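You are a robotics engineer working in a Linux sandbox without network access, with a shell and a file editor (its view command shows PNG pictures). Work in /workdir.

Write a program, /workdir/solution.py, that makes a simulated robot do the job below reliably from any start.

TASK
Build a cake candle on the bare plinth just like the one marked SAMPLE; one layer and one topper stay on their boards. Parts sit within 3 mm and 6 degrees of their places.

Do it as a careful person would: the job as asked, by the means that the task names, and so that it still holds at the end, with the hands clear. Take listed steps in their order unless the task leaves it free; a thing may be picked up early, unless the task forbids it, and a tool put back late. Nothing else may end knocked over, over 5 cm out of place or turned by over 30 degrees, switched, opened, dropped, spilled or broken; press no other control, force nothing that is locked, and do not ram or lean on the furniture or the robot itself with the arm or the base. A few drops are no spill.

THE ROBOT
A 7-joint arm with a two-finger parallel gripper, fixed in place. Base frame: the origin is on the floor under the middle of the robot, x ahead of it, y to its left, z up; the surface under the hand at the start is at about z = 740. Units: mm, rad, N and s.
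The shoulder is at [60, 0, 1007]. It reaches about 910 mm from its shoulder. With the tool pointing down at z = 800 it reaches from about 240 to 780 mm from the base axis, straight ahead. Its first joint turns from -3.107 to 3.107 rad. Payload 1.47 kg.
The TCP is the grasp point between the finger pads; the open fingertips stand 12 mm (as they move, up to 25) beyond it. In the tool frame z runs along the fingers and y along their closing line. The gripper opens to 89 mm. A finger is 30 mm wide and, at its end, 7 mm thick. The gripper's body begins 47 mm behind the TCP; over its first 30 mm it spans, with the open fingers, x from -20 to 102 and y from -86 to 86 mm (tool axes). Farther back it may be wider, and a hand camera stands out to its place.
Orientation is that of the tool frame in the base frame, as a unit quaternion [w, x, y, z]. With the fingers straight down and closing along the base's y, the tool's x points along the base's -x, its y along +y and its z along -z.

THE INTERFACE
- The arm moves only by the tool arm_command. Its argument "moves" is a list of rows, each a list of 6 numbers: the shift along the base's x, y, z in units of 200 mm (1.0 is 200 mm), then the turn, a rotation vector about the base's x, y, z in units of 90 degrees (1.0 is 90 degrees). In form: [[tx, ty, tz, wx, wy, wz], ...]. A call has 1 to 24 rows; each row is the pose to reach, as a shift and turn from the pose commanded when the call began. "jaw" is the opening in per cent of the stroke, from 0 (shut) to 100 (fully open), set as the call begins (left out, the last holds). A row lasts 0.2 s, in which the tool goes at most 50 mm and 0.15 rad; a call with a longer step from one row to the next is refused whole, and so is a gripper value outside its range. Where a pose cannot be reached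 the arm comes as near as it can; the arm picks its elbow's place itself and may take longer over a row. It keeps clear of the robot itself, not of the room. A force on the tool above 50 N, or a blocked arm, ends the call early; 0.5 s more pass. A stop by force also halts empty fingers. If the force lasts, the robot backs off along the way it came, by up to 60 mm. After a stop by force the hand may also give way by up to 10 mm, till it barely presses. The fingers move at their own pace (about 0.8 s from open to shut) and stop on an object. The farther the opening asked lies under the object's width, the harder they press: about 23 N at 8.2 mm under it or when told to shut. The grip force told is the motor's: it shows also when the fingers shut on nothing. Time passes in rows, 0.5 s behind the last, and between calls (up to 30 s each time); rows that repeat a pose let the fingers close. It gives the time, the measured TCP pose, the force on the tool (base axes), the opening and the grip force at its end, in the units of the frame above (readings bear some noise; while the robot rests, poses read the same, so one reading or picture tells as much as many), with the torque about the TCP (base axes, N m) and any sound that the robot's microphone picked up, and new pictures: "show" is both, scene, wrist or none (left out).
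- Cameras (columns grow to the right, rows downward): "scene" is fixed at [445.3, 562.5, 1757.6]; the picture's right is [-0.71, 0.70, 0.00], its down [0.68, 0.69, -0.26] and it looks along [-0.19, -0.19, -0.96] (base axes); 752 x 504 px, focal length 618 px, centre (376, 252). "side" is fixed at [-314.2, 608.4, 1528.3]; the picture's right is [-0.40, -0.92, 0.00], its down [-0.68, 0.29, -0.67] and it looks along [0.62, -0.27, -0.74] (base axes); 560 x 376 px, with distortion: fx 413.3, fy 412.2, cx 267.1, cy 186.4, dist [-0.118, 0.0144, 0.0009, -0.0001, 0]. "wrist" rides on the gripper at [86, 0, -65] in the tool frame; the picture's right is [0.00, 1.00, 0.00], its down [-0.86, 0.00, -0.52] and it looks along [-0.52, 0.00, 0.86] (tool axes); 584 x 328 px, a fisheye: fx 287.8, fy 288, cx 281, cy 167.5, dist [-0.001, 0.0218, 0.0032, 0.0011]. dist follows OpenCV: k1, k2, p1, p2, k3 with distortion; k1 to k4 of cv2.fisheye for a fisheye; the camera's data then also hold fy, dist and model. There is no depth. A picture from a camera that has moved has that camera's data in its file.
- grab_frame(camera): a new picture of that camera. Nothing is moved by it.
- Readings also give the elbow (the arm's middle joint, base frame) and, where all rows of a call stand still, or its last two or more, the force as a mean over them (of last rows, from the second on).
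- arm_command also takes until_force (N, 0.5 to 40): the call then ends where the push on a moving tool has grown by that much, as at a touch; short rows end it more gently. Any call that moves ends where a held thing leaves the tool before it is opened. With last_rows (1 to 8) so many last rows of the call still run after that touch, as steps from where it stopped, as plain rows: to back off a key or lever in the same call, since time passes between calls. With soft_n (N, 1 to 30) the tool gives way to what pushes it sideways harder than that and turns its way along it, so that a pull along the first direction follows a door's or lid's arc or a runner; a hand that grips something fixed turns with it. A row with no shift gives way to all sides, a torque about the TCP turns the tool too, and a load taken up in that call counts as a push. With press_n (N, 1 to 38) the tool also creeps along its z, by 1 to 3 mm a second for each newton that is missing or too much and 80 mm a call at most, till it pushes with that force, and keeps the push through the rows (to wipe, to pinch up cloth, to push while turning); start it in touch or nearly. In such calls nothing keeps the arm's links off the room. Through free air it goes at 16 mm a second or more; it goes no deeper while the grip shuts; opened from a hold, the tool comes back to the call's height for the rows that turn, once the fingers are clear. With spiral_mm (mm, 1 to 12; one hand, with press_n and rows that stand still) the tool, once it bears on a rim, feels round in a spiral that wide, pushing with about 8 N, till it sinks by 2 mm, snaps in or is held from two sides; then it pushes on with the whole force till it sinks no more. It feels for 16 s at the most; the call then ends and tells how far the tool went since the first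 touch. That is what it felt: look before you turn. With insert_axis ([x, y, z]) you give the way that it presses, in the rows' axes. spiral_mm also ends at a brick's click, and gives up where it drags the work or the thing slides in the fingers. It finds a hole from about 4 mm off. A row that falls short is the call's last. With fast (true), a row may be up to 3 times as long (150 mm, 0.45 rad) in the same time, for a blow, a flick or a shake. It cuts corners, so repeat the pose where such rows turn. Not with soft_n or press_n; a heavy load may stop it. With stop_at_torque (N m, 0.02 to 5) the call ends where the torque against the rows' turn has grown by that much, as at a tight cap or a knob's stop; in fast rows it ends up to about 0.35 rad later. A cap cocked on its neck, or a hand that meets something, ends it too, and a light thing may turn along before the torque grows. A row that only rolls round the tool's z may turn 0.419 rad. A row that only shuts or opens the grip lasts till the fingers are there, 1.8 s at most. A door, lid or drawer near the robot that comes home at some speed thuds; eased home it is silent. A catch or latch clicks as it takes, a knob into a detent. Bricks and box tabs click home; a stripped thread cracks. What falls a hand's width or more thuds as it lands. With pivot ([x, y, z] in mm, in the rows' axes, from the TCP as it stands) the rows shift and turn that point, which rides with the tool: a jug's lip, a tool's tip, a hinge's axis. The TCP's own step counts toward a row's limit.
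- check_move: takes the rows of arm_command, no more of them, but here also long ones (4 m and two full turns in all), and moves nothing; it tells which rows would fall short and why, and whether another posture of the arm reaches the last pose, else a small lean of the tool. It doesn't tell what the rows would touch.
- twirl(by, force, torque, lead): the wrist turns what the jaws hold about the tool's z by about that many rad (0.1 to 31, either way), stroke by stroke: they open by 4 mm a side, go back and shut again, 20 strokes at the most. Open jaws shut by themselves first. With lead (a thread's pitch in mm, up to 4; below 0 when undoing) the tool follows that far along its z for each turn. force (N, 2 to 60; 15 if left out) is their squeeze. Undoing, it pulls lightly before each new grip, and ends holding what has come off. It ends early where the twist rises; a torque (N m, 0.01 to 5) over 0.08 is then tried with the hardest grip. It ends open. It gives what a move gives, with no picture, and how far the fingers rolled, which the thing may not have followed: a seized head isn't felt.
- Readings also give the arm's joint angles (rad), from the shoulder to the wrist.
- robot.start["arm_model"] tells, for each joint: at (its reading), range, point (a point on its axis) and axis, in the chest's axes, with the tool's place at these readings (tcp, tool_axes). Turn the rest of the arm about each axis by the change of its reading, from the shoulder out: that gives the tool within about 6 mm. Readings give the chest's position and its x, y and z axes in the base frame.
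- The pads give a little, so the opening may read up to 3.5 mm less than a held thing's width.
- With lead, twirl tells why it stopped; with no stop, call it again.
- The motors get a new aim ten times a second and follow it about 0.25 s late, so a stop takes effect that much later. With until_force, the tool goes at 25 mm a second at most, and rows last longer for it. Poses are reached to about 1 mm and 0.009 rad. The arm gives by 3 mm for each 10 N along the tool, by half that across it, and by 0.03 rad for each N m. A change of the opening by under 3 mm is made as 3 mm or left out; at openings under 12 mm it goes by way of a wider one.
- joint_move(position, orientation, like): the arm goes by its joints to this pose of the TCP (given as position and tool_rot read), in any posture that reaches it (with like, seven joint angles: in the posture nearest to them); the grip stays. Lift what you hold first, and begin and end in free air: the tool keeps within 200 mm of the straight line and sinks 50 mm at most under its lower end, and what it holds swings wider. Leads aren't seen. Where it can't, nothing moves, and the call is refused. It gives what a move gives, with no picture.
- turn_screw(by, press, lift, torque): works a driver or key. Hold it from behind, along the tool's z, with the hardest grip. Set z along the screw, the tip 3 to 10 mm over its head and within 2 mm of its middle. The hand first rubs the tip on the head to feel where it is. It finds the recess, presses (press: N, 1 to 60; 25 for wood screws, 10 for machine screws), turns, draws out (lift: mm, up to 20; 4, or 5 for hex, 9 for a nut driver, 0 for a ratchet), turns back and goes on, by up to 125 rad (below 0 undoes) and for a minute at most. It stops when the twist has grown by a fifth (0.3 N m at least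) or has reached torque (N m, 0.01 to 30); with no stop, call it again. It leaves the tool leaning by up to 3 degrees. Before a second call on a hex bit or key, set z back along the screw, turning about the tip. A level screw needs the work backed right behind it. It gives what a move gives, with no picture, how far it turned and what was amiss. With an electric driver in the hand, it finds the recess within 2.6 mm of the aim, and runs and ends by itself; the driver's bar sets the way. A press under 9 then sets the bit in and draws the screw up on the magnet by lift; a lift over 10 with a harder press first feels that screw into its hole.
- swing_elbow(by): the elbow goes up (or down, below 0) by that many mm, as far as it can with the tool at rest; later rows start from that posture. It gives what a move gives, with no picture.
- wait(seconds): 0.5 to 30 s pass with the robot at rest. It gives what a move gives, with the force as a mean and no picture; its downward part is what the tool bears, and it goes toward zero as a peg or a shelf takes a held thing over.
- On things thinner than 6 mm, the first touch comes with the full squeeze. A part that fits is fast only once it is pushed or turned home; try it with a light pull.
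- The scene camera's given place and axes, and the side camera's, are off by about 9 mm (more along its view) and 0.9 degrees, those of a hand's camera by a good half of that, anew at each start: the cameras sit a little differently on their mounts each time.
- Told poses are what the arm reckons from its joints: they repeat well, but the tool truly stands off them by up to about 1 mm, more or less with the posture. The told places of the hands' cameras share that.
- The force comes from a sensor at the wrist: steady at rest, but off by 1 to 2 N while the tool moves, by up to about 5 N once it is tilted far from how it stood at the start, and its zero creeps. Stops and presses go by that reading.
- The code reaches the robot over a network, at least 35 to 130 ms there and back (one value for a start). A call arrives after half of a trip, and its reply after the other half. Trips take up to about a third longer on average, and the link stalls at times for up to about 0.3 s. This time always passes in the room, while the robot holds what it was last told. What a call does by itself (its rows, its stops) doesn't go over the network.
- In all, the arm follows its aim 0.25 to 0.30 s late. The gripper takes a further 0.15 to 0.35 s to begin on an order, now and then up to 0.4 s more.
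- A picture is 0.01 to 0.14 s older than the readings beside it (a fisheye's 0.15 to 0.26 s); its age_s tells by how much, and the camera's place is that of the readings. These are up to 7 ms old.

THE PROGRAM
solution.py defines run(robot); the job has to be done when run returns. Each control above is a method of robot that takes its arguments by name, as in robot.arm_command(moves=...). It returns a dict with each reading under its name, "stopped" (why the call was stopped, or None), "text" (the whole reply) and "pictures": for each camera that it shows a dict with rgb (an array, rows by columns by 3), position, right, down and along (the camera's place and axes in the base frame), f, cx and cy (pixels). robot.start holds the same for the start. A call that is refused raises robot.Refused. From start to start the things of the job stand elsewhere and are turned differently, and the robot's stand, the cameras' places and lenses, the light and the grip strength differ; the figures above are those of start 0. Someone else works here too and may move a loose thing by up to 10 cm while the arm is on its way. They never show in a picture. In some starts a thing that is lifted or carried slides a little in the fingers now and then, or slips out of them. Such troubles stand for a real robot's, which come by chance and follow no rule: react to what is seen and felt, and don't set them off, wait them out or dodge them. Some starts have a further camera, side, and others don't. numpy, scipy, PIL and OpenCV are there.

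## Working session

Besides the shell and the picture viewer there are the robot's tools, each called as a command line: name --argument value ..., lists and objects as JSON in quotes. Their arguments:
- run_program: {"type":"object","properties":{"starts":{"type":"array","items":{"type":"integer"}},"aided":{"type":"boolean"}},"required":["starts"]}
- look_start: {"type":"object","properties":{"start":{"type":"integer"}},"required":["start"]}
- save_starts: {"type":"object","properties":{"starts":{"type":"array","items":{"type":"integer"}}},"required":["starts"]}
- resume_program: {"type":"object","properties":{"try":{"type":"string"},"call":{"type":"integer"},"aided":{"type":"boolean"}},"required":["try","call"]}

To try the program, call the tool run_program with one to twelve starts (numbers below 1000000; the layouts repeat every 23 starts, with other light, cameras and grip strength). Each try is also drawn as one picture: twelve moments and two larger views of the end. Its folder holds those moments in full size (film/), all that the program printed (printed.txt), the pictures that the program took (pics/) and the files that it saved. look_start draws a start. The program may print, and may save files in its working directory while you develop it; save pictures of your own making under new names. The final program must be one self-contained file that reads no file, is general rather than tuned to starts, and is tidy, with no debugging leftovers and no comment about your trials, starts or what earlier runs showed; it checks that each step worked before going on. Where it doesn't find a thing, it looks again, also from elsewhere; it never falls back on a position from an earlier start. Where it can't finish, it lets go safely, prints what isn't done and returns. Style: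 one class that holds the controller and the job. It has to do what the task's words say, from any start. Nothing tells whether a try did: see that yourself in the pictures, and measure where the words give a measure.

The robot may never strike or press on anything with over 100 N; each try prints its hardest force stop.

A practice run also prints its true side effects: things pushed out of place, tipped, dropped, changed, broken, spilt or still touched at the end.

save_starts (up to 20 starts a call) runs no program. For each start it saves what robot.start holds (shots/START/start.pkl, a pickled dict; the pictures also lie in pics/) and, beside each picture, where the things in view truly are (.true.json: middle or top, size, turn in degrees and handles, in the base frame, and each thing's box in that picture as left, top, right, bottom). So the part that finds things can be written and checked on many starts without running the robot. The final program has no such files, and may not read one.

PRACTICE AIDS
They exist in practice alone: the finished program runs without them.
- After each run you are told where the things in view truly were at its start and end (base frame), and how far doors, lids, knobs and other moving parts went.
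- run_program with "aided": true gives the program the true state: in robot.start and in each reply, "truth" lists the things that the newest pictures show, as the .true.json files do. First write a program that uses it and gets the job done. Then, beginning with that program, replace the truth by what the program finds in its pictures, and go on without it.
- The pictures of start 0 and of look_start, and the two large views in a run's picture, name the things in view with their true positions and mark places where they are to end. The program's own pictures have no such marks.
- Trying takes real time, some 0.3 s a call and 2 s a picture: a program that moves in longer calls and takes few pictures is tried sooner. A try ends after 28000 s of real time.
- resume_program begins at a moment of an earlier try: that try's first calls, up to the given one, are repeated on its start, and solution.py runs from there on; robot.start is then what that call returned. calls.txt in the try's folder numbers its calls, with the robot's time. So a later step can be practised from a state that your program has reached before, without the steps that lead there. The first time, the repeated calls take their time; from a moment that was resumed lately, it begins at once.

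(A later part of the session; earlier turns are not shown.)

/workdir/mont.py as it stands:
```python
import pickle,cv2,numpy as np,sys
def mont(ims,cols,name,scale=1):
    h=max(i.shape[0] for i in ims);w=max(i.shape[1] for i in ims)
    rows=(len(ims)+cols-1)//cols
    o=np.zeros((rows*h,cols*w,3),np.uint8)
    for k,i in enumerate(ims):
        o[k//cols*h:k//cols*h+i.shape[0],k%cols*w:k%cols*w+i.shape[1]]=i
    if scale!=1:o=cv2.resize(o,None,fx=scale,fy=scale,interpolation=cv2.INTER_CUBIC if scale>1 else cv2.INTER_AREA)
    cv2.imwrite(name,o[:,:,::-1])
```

View /workdir/v/sc0.png

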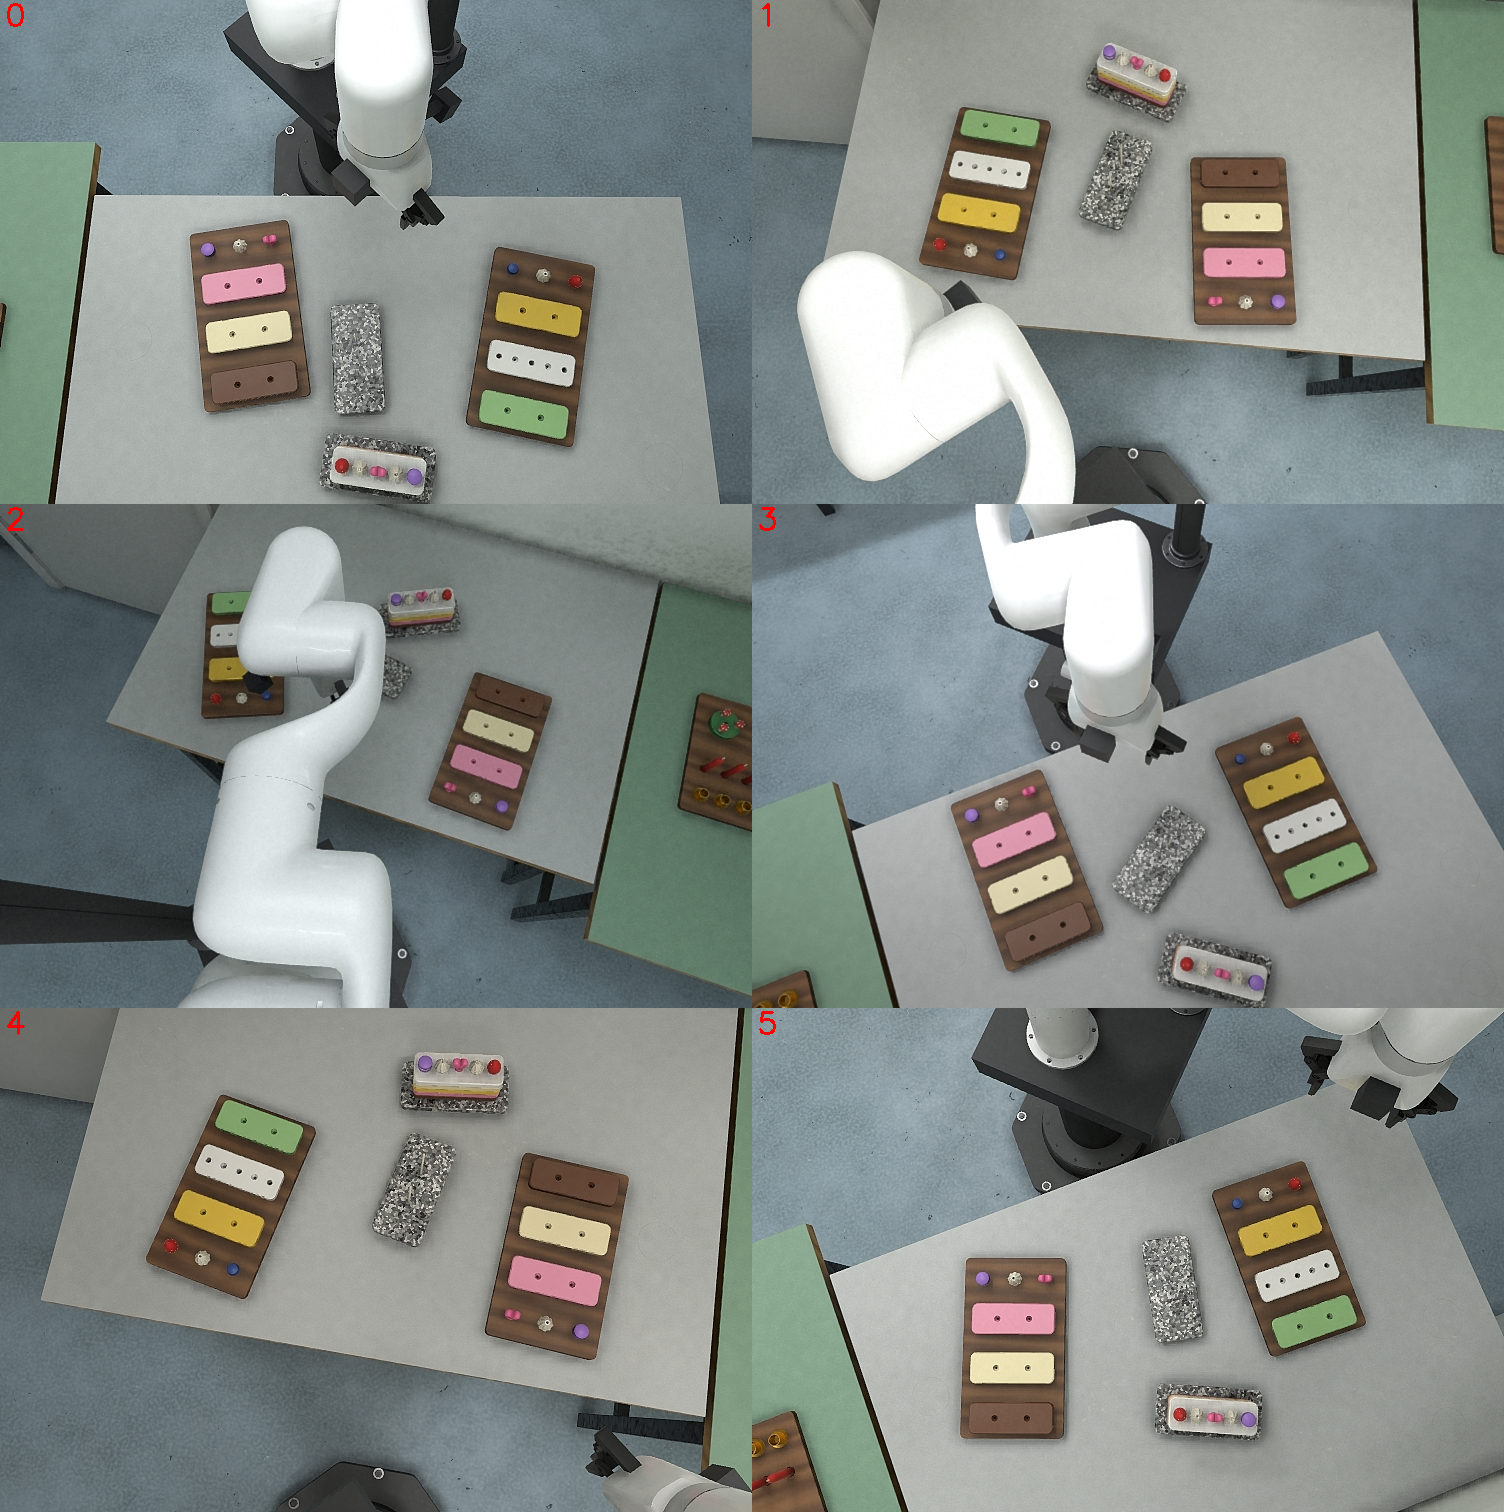

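View /workdir/v/sc1.png

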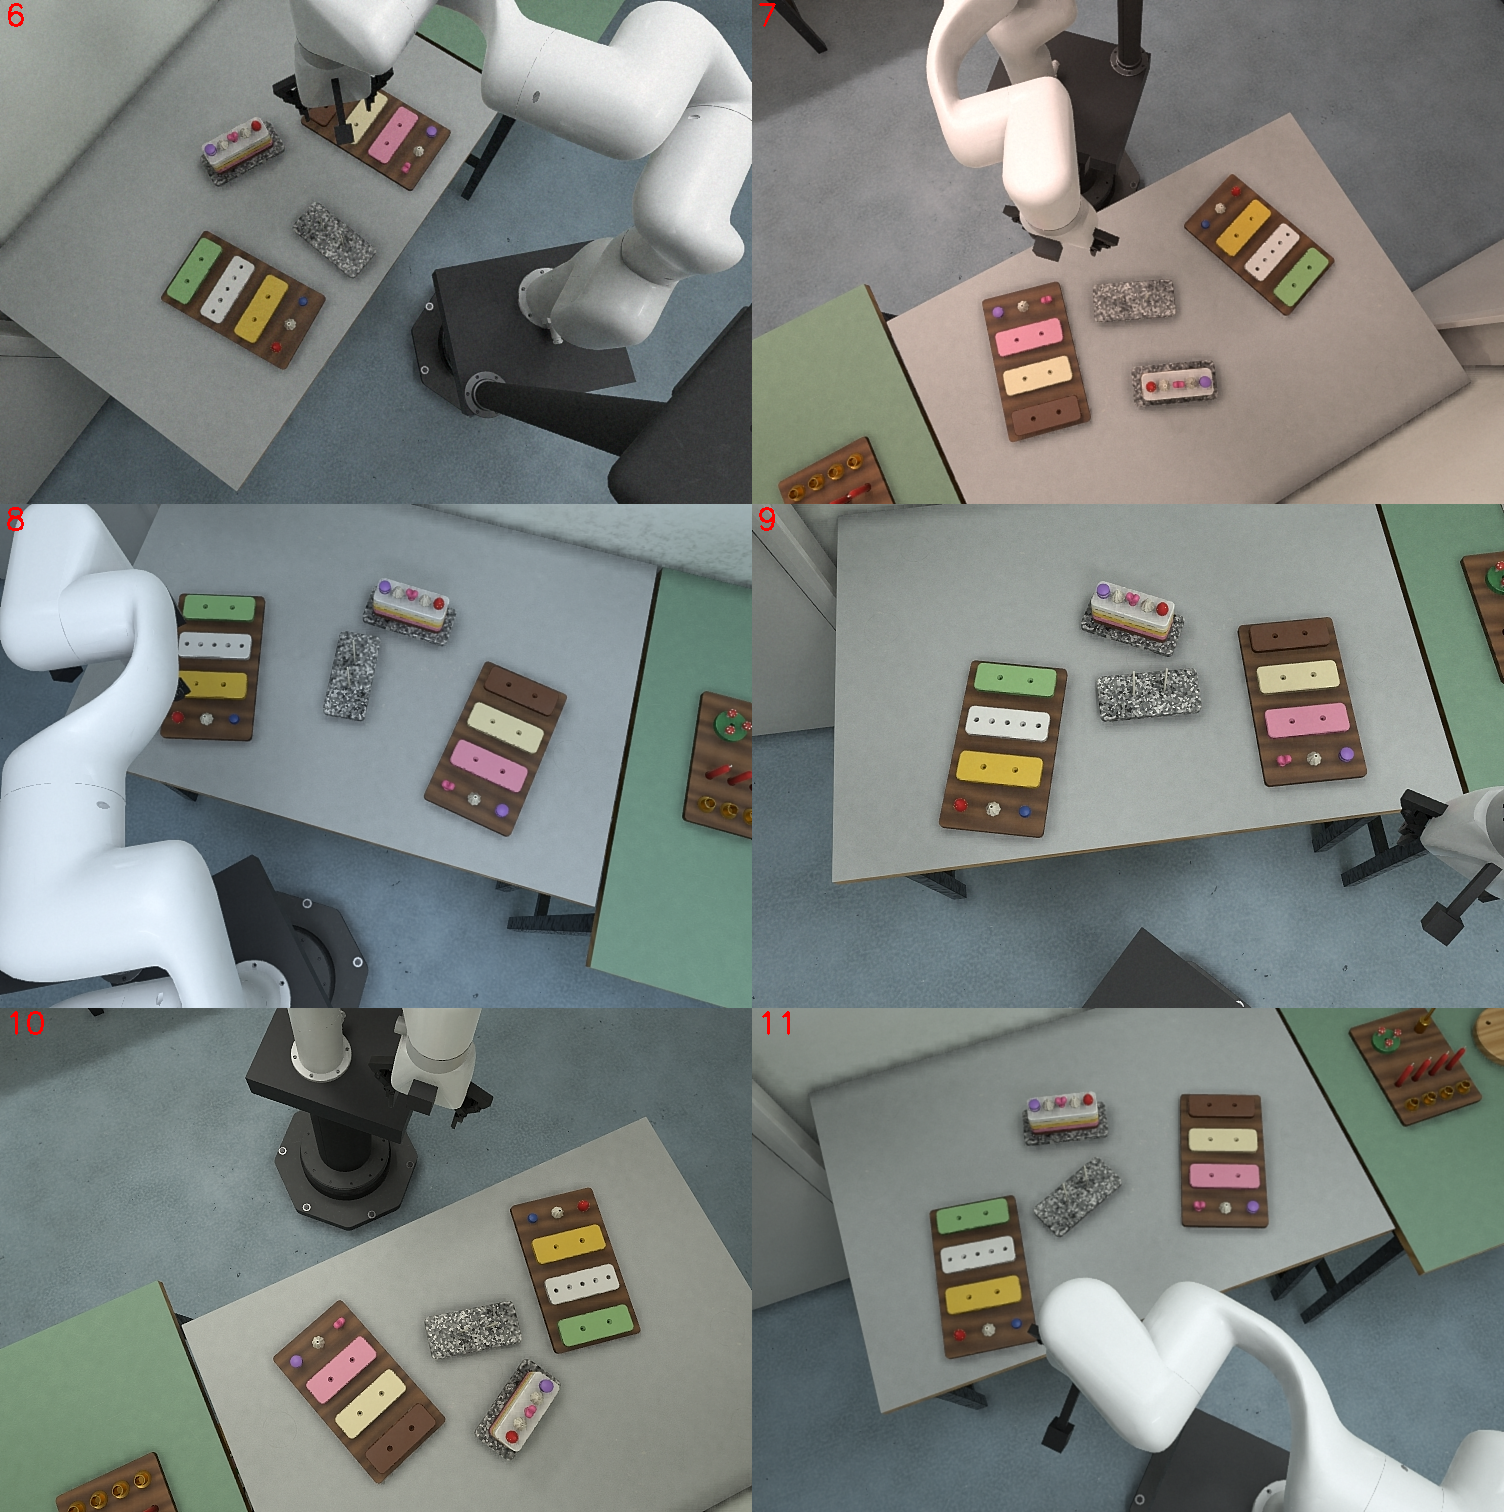

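View /workdir/v/sc2.png

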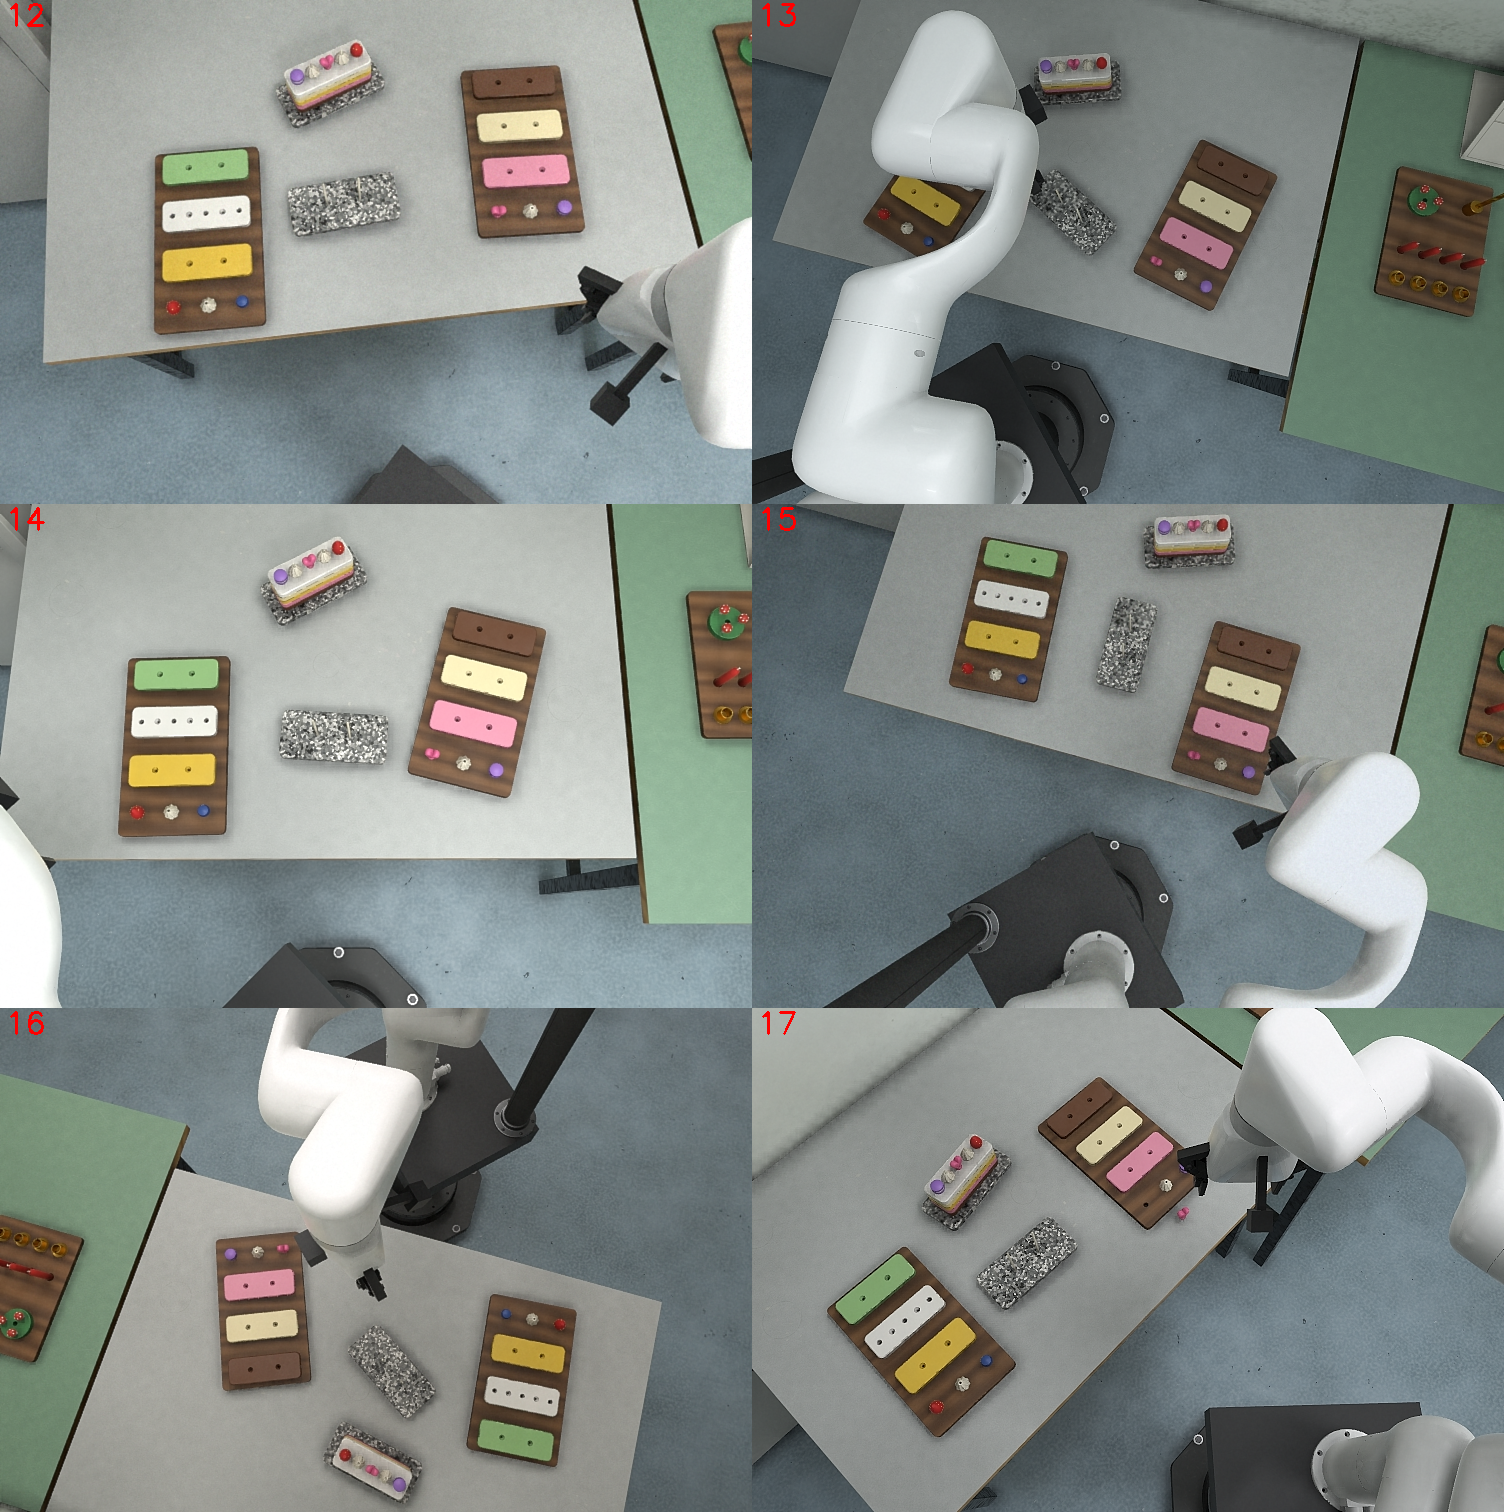

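View /workdir/v/sc3.png

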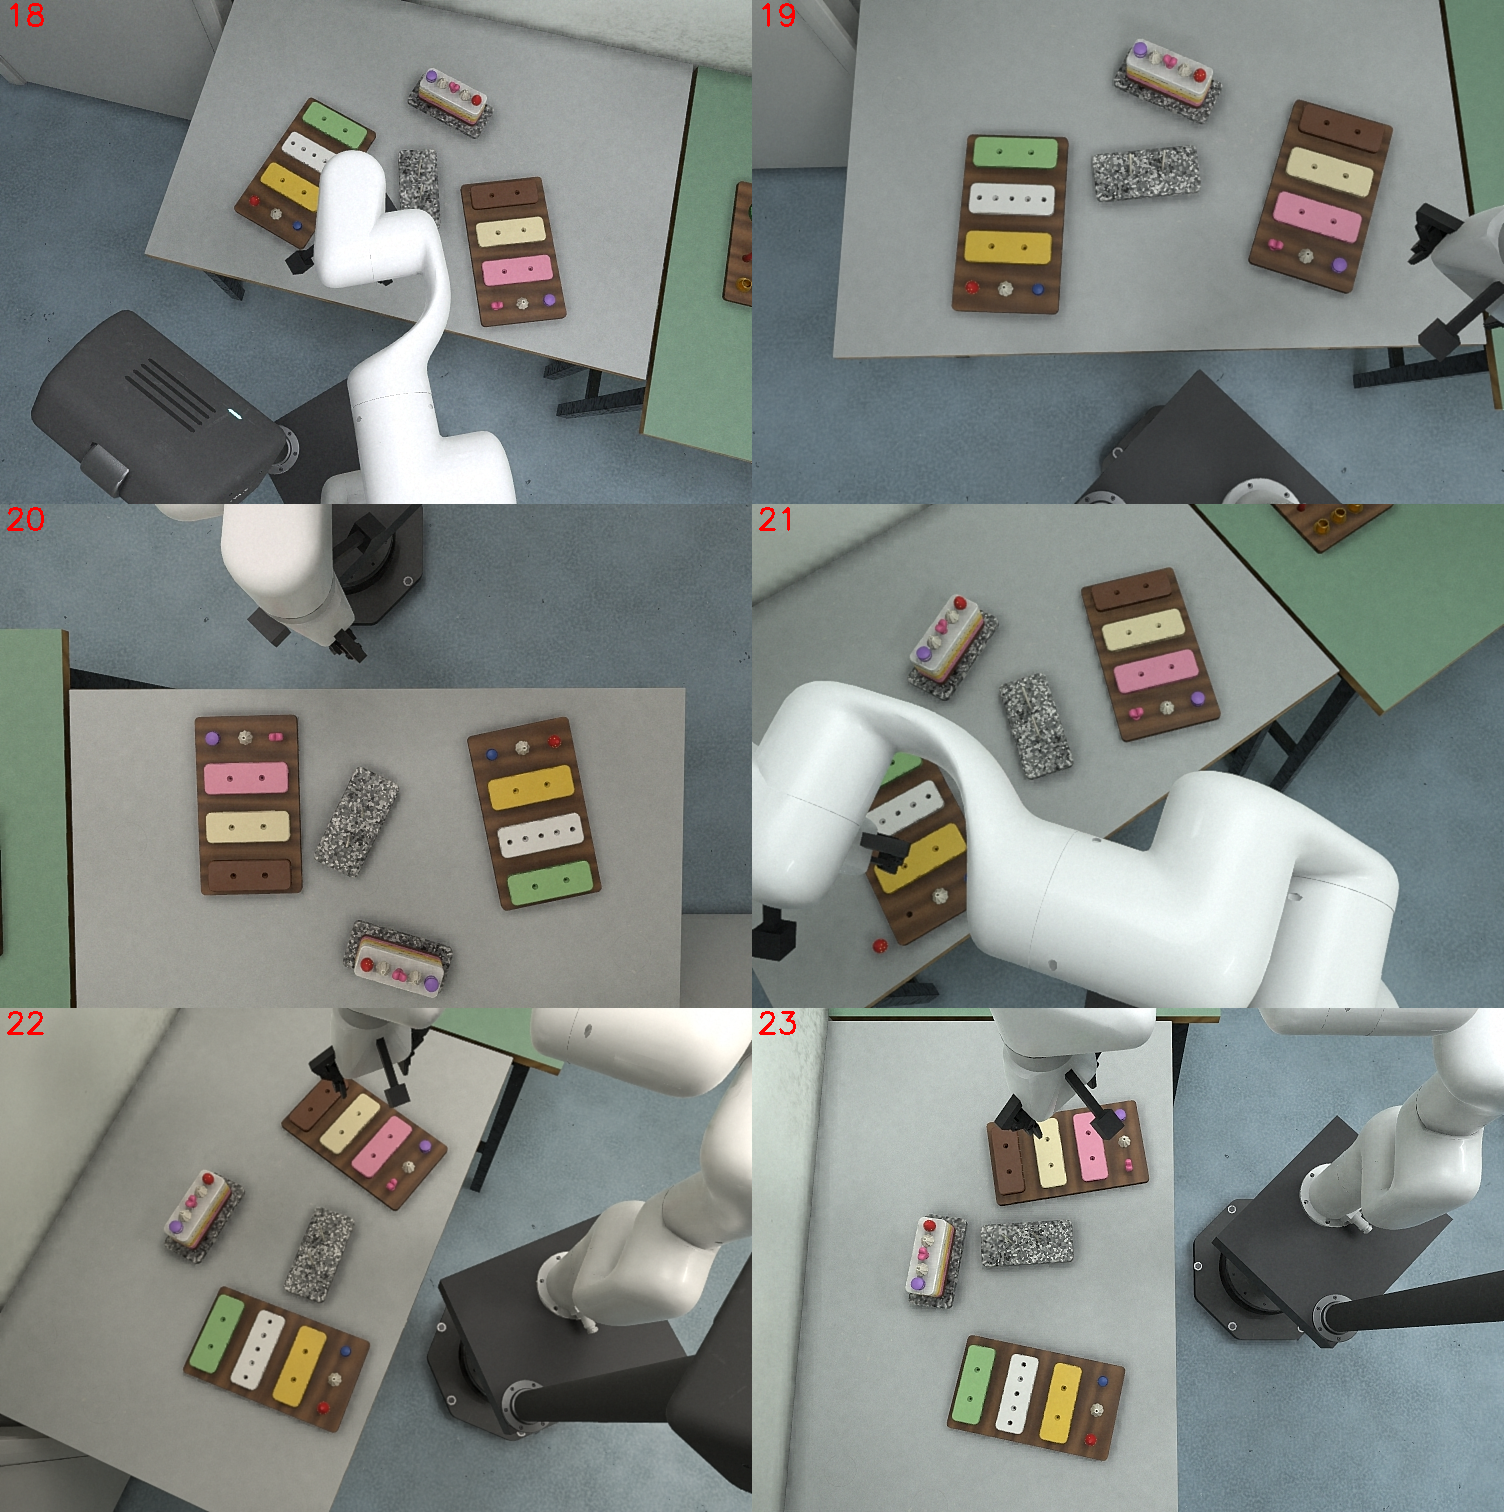

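```bash
cd /workdir; cat > tr.py <<'E'
import json,glob,numpy as np
def truth(s):
    o={}
    for f in glob.glob(f'shots/{s}/pics/*.true.json'):
        for t in json.load(open(f))['things']:
            o[(t['name'],tuple(t['centre']))]=t
    return list(o.values())
E
python3 -c "
from tr import *
for s in range(30):
    T=truth(s); out=[]
    for n in ['cake plinth','sample cake candle','macaron layer board','strawberry layer board']:
        for t in T:
            if t['name']==n: out.append('%s %4d %4d r%3d y%4d'%(n[:4],*t['centre'][:2],np.hypot(*t['centre'][:2]),t['yaw']))
    print(s,' | '.join(out), T[0]['foot_top_z'],len(T))
print(set((t['name'],tuple(t['size']),tuple(t['foot_top_z'])) for s in range(40) for t in truth(s)))
"
```

```text
0 cake  406  480 r628 y-131 | samp  500  621 r797 y -53 | maca  482  301 r568 y -36 | stra  188  662 r688 y -57 [740.0, 843.0] 15
1 cake  453  558 r718 y-151 | stra  267  688 r737 y -50 [740.0, 843.0] 13
2 cake  390  507 r639 y -55 | samp  540  564 r780 y -20 | maca  532  235 r581 y -47 | stra  167  659 r679 y -23 [740.0, 843.0] 15
3 cake  477  354 r594 y -13 | samp  606  502 r786 y -81 | maca  577  152 r596 y -44 | stra  308  534 r616 y -45 [740.0, 843.0] 15
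4 cake  493  521 r717 y  33 [740.0, 843.0] 11
5 cake  394  354 r529 y  32 | stra  267  511 r576 y -47 [740.0, 843.0] 14
6 cake  263  412 r488 y-141 | samp  492  576 r757 y -70 | maca  502  278 r573 y -44 [740.0, 843.0] 14
7 cake  451  341 r565 y -69 | samp  592  468 r754 y -69 | maca  626  178 r650 y -59 [740.0, 843.0] 14
8 cake  477  427 r640 y  50 | stra  257  573 r627 y -31 [740.0, 843.0] 14
9 cake  475  438 r646 y -46 [740.0, 843.0] 11
10 cake  497  475 r687 y -59 [740.0, 843.0] 12
11 cake  438  579 r726 y -21 [740.0, 843.0] 12
12 cake  396  515 r649 y -41 [740.0, 843.0] 11
13 cake  414  357 r546 y -74 | samp  554  583 r804 y -26 | stra  224  542 r586 y -61 [740.0, 843.0] 15
14 cake  442  394 r592 y -49 | stra  254  568 r622 y -44 [740.0, 843.0] 13
15 cake  394  488 r627 y-134 | maca  513  284 r586 y -47 [740.0, 843.0] 12
16 cake  380  497 r625 y -78 | maca  542  272 r606 y -23 [740.0, 843.0] 12
17 cake  418  517 r664 y -47 | maca  640  346 r727 y -46 [740.0, 843.0] 12
18 cake  397  471 r615 y-119 | stra  218  626 r662 y -62 [740.0, 843.0] 13
19 cake  335  493 r596 y -40 | maca  508  263 r572 y -64 [740.0, 843.0] 12
20 cake  425  519 r670 y  19 | maca  531  373 r648 y -44 [740.0, 843.0] 13
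21 cake  425  370 r563 y  28 | stra  218  527 r570 y -50 [740.0, 843.0] 14
22 cake  292  405 r499 y -43 | samp  445  580 r731 y -51 | maca  485  238 r540 y -61 [740.0, 843.0] 13
23 cake  406  480 r628 y-131 | maca  482  301 r568 y -36 [740.0, 843.0] 12
24 cake  453  558 r718 y-151 | maca  549  338 r644 y -40 [740.0, 843.0] 13
25 cake  390  507 r639 y -55 | maca  532  235 r581 y -47 [740.0, 843.0] 13
26 cake  477  354 r594 y -13 | maca  577  152 r596 y -44 | stra  308  534 r616 y -45 [740.0, 843.0] 14
27 cake  493  521 r717 y  33 | maca  614  311 r688 y -49 [740.0, 843.0] 12
28 cake  394  354 r529 y  32 | samp  555  488 r739 y -70 | maca  588  153 r607 y -66 | stra  267  511 r576 y -47 [740.0, 843.0] 16
29 cake  263  412 r488 y-141 | maca  502  278 r573 y -44 [740.0, 843.0] 12
{('wax heart', (23.0, 13.0, 32.0), (743.0, 775.0)), ('pink wax layer', (136.0, 50.0, 12.0), (752.0, 764.0)), ('wax blueberry', (19.0, 19.0, 26.0), (743.0, 769.0)), ('macaron layer board', (168.0, 296.0, 22.0), (740.0, 762.0)), ('yellow wax layer', (136.0, 50.0, 12.0), (752.0, 764.0)), ('white wax layer', (136.0, 50.0, 12.0), (752.0, 764.0)), ('wax heart', (23.0, 13.0, 32.0), (740.0, 772.0)), ('strawberry layer board', (168.0, 296.0, 22.0), (740.0, 762.0)), ('cake plinth', (172.0, 80.0, 103.0), (740.0, 843.0)), ('sample cake candle', (172.0, 80.0, 103.0), (740.0, 843.0)), ('wax strawberry', (21.0, 21.0, 33.0), (740.0, 773.0)), ('green wax layer', (136.0, 50.0, 12.0), (752.0, 764.0)), ('wax macaron', (22.0, 22.0, 27.0), (743.0, 770.0)), ('brown wax layer', (136.0, 50.0, 12.0), (752.0, 764.0)), ('cream swirl', (22.0, 22.0, 18.0), (752.0, 770.0)), ('cream wax layer', (136.0, 50.0, 12.0), (752.0, 764.0)), ('wax strawberry', (21.0, 21.0, 33.0), (743.0, 776.0))}
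```

```bash
cd /workdir; python3 -c "
from tr import *
for s in range(40):
    for t in truth(s):
        if t['tilt'] or (t['foot_top_z'][0]==740 and 'wax' in t['name']): print(s,t)
for t in truth(21): print(t)
from mont import *
ims=[]
for s,(x,y) in [(17,(420,200)),(21,(140,420)),(9,(380,110)),(9,(380,190)),(12,(330,80)),(14,(310,80))]:
    d=pickle.load(open(f'shots/{s}/start.pkl','rb'))
    ims.append(d['pictures']['scene']['rgb'][y-60:y+60,x-80:x+80])
mont(ims,3,'v/a.png',3)
"
```

```text
17 {'name': 'wax heart', 'centre': [501.0, 241.0, 756.0], 'size': [23.0, 13.0, 32.0], 'yaw': -54.0, 'tilt': 0, 'foot_top_z': [740.0, 772.0], 'box': [425, 199, 437, 212]}
21 {'name': 'wax strawberry', 'centre': [48.0, 525.0, 756.0], 'size': [21.0, 21.0, 33.0], 'yaw': 131.0, 'tilt': 0, 'foot_top_z': [740.0, 773.0], 'box': [120, 434, 136, 450]}
{'name': 'cake plinth', 'centre': [425.0, 370.0, 791.0], 'size': [172.0, 80.0, 103.0], 'yaw': 28.0, 'tilt': 0, 'foot_top_z': [740.0, 843.0], 'box': [247, 169, 322, 276]}
{'name': 'brown wax layer', 'centre': [693.0, 255.0, 758.0], 'size': [136.0, 50.0, 12.0], 'yaw': -66.0, 'tilt': 0, 'foot_top_z': [752.0, 764.0], 'box': [339, 66, 420, 109]}
{'name': 'pink wax layer', 'centre': [546.0, 190.0, 758.0], 'size': [136.0, 50.0, 12.0], 'yaw': -66.0, 'tilt': 0, 'foot_top_z': [752.0, 764.0], 'box': [362, 145, 447, 191]}
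{'name': 'yellow wax layer', 'centre': [183.0, 498.0, 758.0], 'size': [136.0, 50.0, 12.0], 'yaw': -50.0, 'tilt': 0, 'foot_top_z': [752.0, 764.0], 'box': [122, 319, 215, 390]}
{'name': 'cream wax layer', 'centre': [619.0, 222.0, 758.0], 'size': [136.0, 50.0, 12.0], 'yaw': -66.0, 'tilt': 0, 'foot_top_z': [752.0, 764.0], 'box': [350, 105, 433, 149]}
{'name': 'white wax layer', 'centre': [244.0, 549.0, 758.0], 'size': [136.0, 50.0, 12.0], 'yaw': -50.0, 'tilt': 0, 'foot_top_z': [752.0, 764.0], 'box': [114, 277, 192, 332]}
{'name': 'cream swirl', 'centre': [132.0, 456.0, 761.0], 'size': [22.0, 22.0, 18.0], 'yaw': -50.0, 'tilt': 0, 'foot_top_z': [752.0, 770.0], 'box': [180, 384, 196, 400]}
{'name': 'cream swirl', 'centre': [486.0, 163.0, 761.0], 'size': [22.0, 22.0, 18.0], 'yaw': -66.0, 'tilt': 0, 'foot_top_z': [752.0, 770.0], 'box': [408, 197, 422, 211]}
{'name': 'wax macaron', 'centre': [507.0, 116.0, 756.0], 'size': [22.0, 22.0, 27.0], 'yaw': -66.0, 'tilt': 0, 'foot_top_z': [743.0, 770.0], 'box': [439, 188, 453, 203]}
{'name': 'wax heart', 'centre': [465.0, 211.0, 759.0], 'size': [23.0, 13.0, 32.0], 'yaw': -66.0, 'tilt': 0, 'foot_top_z': [743.0, 775.0], 'box': [377, 204, 391, 216]}
{'name': 'wax strawberry', 'centre': [48.0, 525.0, 756.0], 'size': [21.0, 21.0, 33.0], 'yaw': 131.0, 'tilt': 0, 'foot_top_z': [740.0, 773.0], 'box': [120, 434, 136, 450]}
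{'name': 'wax blueberry', 'centre': [165.0, 416.0, 756.0], 'size': [19.0, 19.0, 26.0], 'yaw': -50.0, 'tilt': 0, 'foot_top_z': [743.0, 769.0]}
{'name': 'strawberry layer board', 'centre': [218.0, 527.0, 751.0], 'size': [168.0, 296.0, 22.0], 'yaw': -50.0, 'tilt': 0, 'foot_top_z': [740.0, 762.0], 'box': [113, 254, 215, 442]}
{'name': 'green wax layer', 'centre': [306.0, 600.0, 758.0], 'size': [136.0, 50.0, 12.0], 'yaw': -50.0, 'tilt': 0, 'foot_top_z': [752.0, 764.0], 'box': [127, 248, 171, 285]}
```

View /workdir/v/a.png

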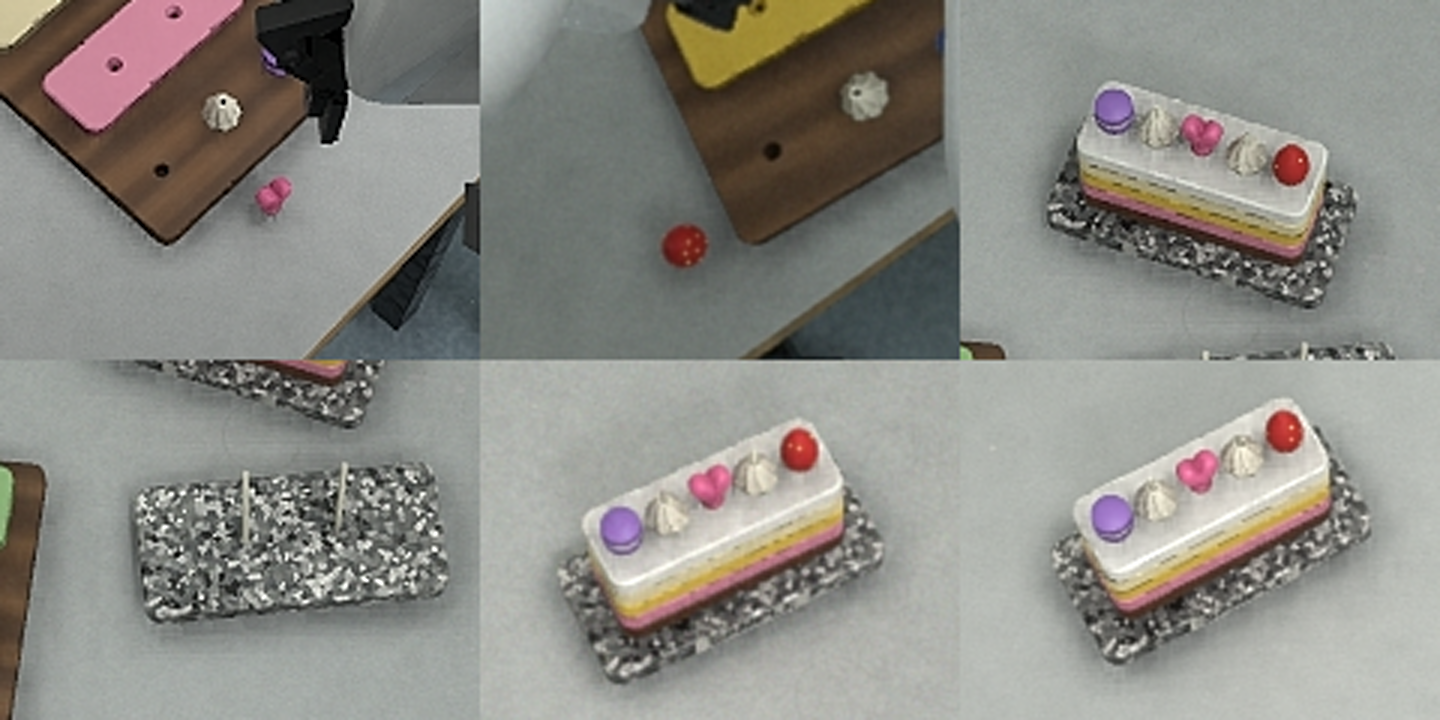

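look_start --start 21

```text
time: 0.0
position: [132.8, 449.8, 1124.8]
tool_rot: [0.0, 0.0, 1.0, -0.001]
contact_force: [0.0, 0.0, 0.0]
moment: [0.0, 0.0, 0.0]
gripper_width: 88.8
grasp_force: 0.0
joint angles: [1.396, -0.056, 0.012, 1.651, 0.0, 1.548, -1.731]
elbow: [66.1, 34.9, 1302.9]
chest position: [-0.1, -0.0, 1007.1]
chest axes: [[1.0, 0.0, 0.0], [0.0, 1.0, 0.0], [0.0, 0.0, 1.0]]
pictures: runs/003_start21/pics/000_scene.png, runs/003_start21/pics/000_wrist.png, runs/003_start21/pics/000_side.png
```

View /workdir/runs/003_start21/pics/000_scene.png

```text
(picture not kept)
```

```bash
cd /workdir; ls -R runs | head -30; python3 -c "
from mont import *
ims=[]
for s in [0,1,2,3,4,5,6,7,8]:
    d=pickle.load(open(f'shots/{s}/start.pkl','rb'))
    ims.append(d['pictures']['wrist']['rgb'])
mont(ims,3,'v/a.png',1)
"
```

```text
runs:
003_start21

runs/003_start21:
pics

runs/003_start21/pics:
000_scene.json
000_scene.png
000_side.json
000_side.png
000_wrist.json
000_wrist.png
```

View /workdir/v/a.png

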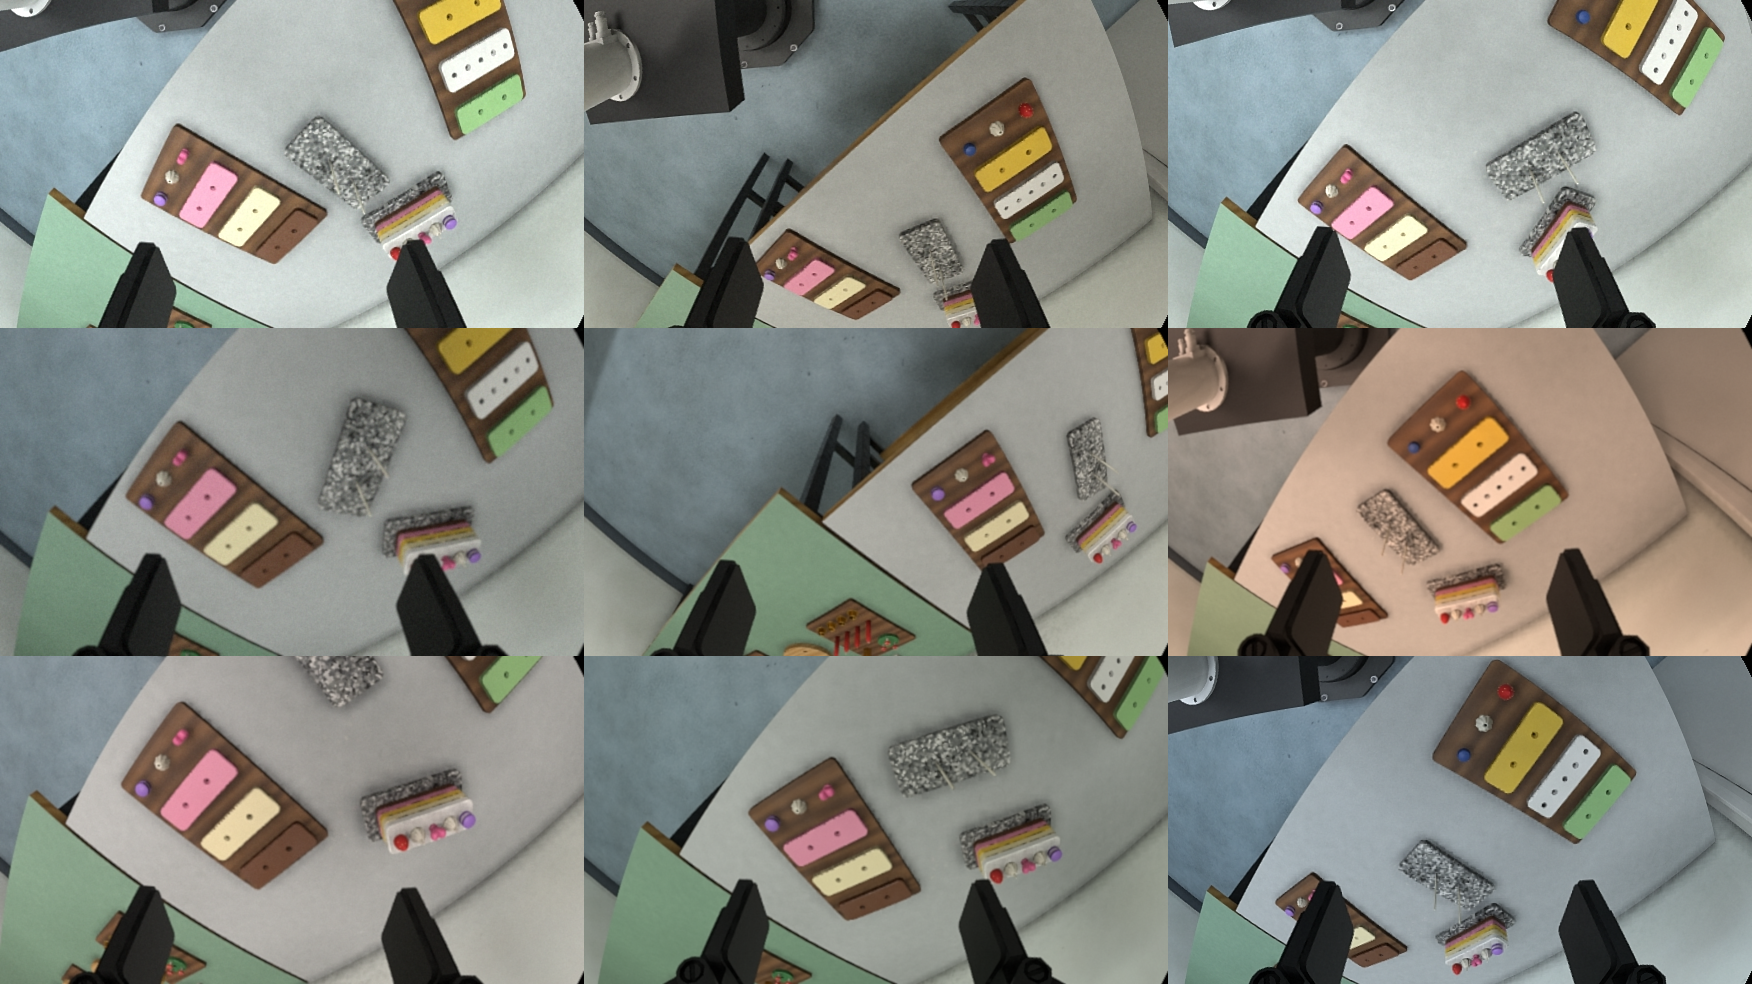

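```bash
cd /workdir; cat > lib0.py <<'E'
import numpy as np, cv2, pickle, time
from scipy.spatial.transform import Rotation as Rot
def qmat(q): return Rot.from_quat([q[1],q[2],q[3],q[0]]).as_matrix()
def toolR(h,tilt=0.0):
    c,s=np.cos(h),np.sin(h)
    R=np.array([[c,s,0],[s,-c,0],[0,0,-1.0]])
    return R@Rot.from_rotvec([0,tilt,0]).as_matrix()
CAMP=np.array([86,0,-65.]); CAMZ=np.array([-0.5167,0,0.8561])
class B:
    def __init__(s,robot):
        s.r=robot; s.last=robot.start; s.n=0; s.log=[]
    @property
    def p(s): return np.array(s.last['position'],float)
    @property
    def R(s): return qmat(s.last['tool_rot'])
    def cmd(s,rows,**k):
        s.last=s.r.arm_command(moves=[list(map(float,r)) for r in rows],**k)
        if s.last['stopped']: print('stopped',s.last['stopped'])
        return s.last
    def head(s):
        R=s.R; h=np.arctan2(R[0,1],-R[1,1]); j=s.last['joint angles']
        return h+2*np.pi*np.round((j[0]-j[6]-h)/2/np.pi)
    def pick_h(s,h,p,period=2*np.pi):
        a=np.arctan2(p[1],p[0]-60)
        return h+period*np.round((a-h)/period)
    def go(s,p,h,tilt=0,step=40,**k):
        p=np.array(p,float)
        while True:
            h0=s.head()
            if abs(h-h0)<2.4: break
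            f=2.0/abs(h-h0)
            s.go(s.p+(p-s.p)*f,h0+(h-h0)*f,tilt,step)
        d=p-s.p; w=Rot.from_matrix(toolR(h,tilt)@s.R.T).as_rotvec()
        n=int(max(1,np.ceil(np.linalg.norm(d)/step),np.ceil(np.linalg.norm(w)/0.14)))
        rows=[np.r_[d/200,w/(np.pi/2)]*(i+1)/n for i in range(n)]
        rows+= [rows[-1]]*min(2,24-n)
        return s.cmd(rows,**k)
    def look(s,P,h,dist,tilt=0,tag=''):
        R=toolR(h,tilt); p=np.array(P)-R@(CAMP+dist*CAMZ)
        s.go(p,h,tilt); print(tag,'err',np.round(s.p-p,1),s.last['joint angles'])
        return s.snap(tag)
    def snap(s,tag='',cam='wrist'):
        r=s.r.grab_frame(camera=cam)
        s.log.append(dict(tag=tag,cam=cam,**{k:v for k,v in r.items()}))
        if 'position' in r: s.last=r
        return r
    def save(s): pickle.dump(s.log,open('log.pkl','wb'))
E
cat lib0.py > solution.py; cat >> solution.py <<'E'
def run(robot):
    b=B(robot)
    T={t['name']:t for t in robot.start['truth']}
    r=b.snap('first'); print(r.keys(), r['text'])
    def up():
        b.go([b.p[0],b.p[1],max(b.p[2],900)],b.head())
    t=T['cake plinth']; c=np.array(t['centre']); y=np.radians(t['yaw'])
    a=np.arctan2(c[1],c[0]-60)
    for dh in (-2.6,-1.57,0,1.57,2.6):
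        b.look([c[0],c[1],790],a+dh,180,tag='plinth')
    b.look([c[0],c[1],790],a+1.57,170,tilt=0.54,tag='plinth tilt')
    t=T['sample cake candle']; c=np.array(t['centre'])
    b.look([c[0],c[1],790],a+2.7,190,tag='sample')
    b.look([c[0],c[1],790],a+2.9,170,tilt=-0.4,tag='sample')
    up()
    for n in ['white wax layer','yellow wax layer','wax strawberry','wax blueberry','wax heart','wax macaron','brown wax layer']:
        t=T[n]; c=np.array(t['centre']); 
        h=b.pick_h(np.radians(t['yaw']),c,np.pi)
        if h<np.arctan2(c[1],c[0]-60): h+=np.pi
        b.go([c[0],c[1],880],h)
        b.snap(n)
        b.look(c,h,135,tag=n)
        b.go([c[0],c[1],795],h); b.snap(n)
        up()
    b.save()
E
```

```text
(no output)
```

run_program --starts '[0]' --aided true

```text
start 0: the program ran to its end; ended at 83 s after 69 calls; force stops 0; side effects: none; picture: runs/004_start0/film.png
truly, at the start (base frame, mm): cake plinth middle [406.0, 480.0, 791.0], turned -131.0 degrees; brown wax layer middle [548.0, 394.0, 758.0], turned -36.0 degrees; pink wax layer middle [455.0, 264.0, 758.0], turned -36.0 degrees; yellow wax layer middle [150.0, 637.0, 758.0], turned -57.0 degrees; cream wax layer middle [502.0, 329.0, 758.0], turned -36.0 degrees; white wax layer middle [217.0, 681.0, 758.0], turned -57.0 degrees; cream swirl middle [95.0, 600.0, 761.0], turned -57.0 degrees; cream swirl middle [417.0, 210.0, 761.0], turned -36.0 degrees; wax macaron middle [459.0, 180.0, 756.0], turned -36.0 degrees; wax heart middle [374.0, 240.0, 759.0], turned -36.0 degrees; wax strawberry middle [66.0, 644.0, 759.0], turned -57.0 degrees; wax blueberry middle [123.0, 557.0, 756.0], turned -57.0 degrees; macaron layer board middle [482.0, 301.0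, 751.0], turned -36.0 degrees; strawberry layer board middle [188.0, 662.0, 751.0], turned -57.0 degrees; sample cake candle middle [500.0, 621.0, 791.0], turned -53.0 degrees
truly, at the end (base frame, mm): cake plinth middle [406.0, 480.0, 791.0], turned -131.0 degrees; brown wax layer middle [548.0, 394.0, 758.0], turned -36.0 degrees; pink wax layer middle [455.0, 264.0, 758.0], turned -36.0 degrees; yellow wax layer middle [150.0, 637.0, 758.0], turned -57.0 degrees; cream wax layer middle [502.0, 329.0, 758.0], turned -36.0 degrees; white wax layer middle [217.0, 681.0, 758.0], turned -57.0 degrees; cream swirl middle [95.0, 600.0, 761.0], turned -57.0 degrees; cream swirl middle [417.0, 210.0, 761.0], turned -36.0 degrees; wax macaron middle [459.0, 180.0, 756.0], turned -36.0 degrees; wax heart middle [374.0, 240.0, 759.0], turned -36.0 degrees; wax strawberry middle [66.0, 644.0, 759.0], turned -57.0 degrees; macaron layer board middle [482.0, 301.0, 751.0], turned -36.0 degrees; sample cake candle middle [500.0, 621.0, 791.0], turned -53.0 degrees; green wax layer middle [284.0, 725.0, 758.0], turned -57.0 degrees
dict_keys(['stopped', 'text', 'taken', 'truth', 'pictures']) taken
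plinth err [ 0.3 -0.1 -0.2] [1.168, 0.485, -0.274, 1.665, 0.148, 1.012, 2.498]
plinth err [-0.3 -0.  -0.1] [1.012, 0.49, -0.094, 1.639, 0.051, 1.014, 1.527]
plinth err [0.1 0.4 0.5] [0.796, 0.52, 0.185, 1.597, -0.106, 1.035, 0.065]
plinth err [-0.4 -0.  -0.9] [0.606, 0.529, 0.433, 1.635, -0.253, 1.033, -1.398]
plinth err [ 0.4 -0.5  0.3] [0.443, 0.552, 0.625, 1.66, -0.363, 1.047, -2.361]
plinth tilt err [ 0.2 -0.2  0.1] [0.258, 0.7, 0.574, 1.553, 0.199, 1.098, -1.878]
sample err [-18.4 -55.2  -9.6] [0.794, 1.222, 0.419, 0.405, -0.22, 1.614, -2.321]
sample err [-0.2  0.6  0.1] [0.78, 0.77, 0.281, 1.389, -0.475, 0.656, -2.573]
white wax layer err [0.3 0.  0.4] [1.258, 0.96, 0.122, 1.058, -0.108, 1.131, -0.775]
yellow wax layer err [-0.   0.1 -0.6] [1.321, 0.721, 0.12, 1.482, -0.098, 0.944, -0.677]
wax strawberry err [ 0.5  0.3 -0.2] [1.443, 0.719, 0.136, 1.48, -0.11, 0.948, -0.536]
wax blueberry err [ 0.3 -0.2  0. ] [1.326, 0.466, 0.124, 1.908, -0.086, 0.771, -0.654]
wax heart err [ 0.1 -0.2 -0.5] [0.794, 0.058, -0.178, 2.492, 0.016, 0.597, -1.911]
wax macaron err [-0.1  0.  -0.4] [0.74, 0.201, -0.346, 2.325, 0.115, 0.634, -2.206]
brown wax layer err [ 0.1 -0.1  0. ] [0.834, 0.735, -0.239, 1.471, 0.195, 0.96, -1.97]
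```

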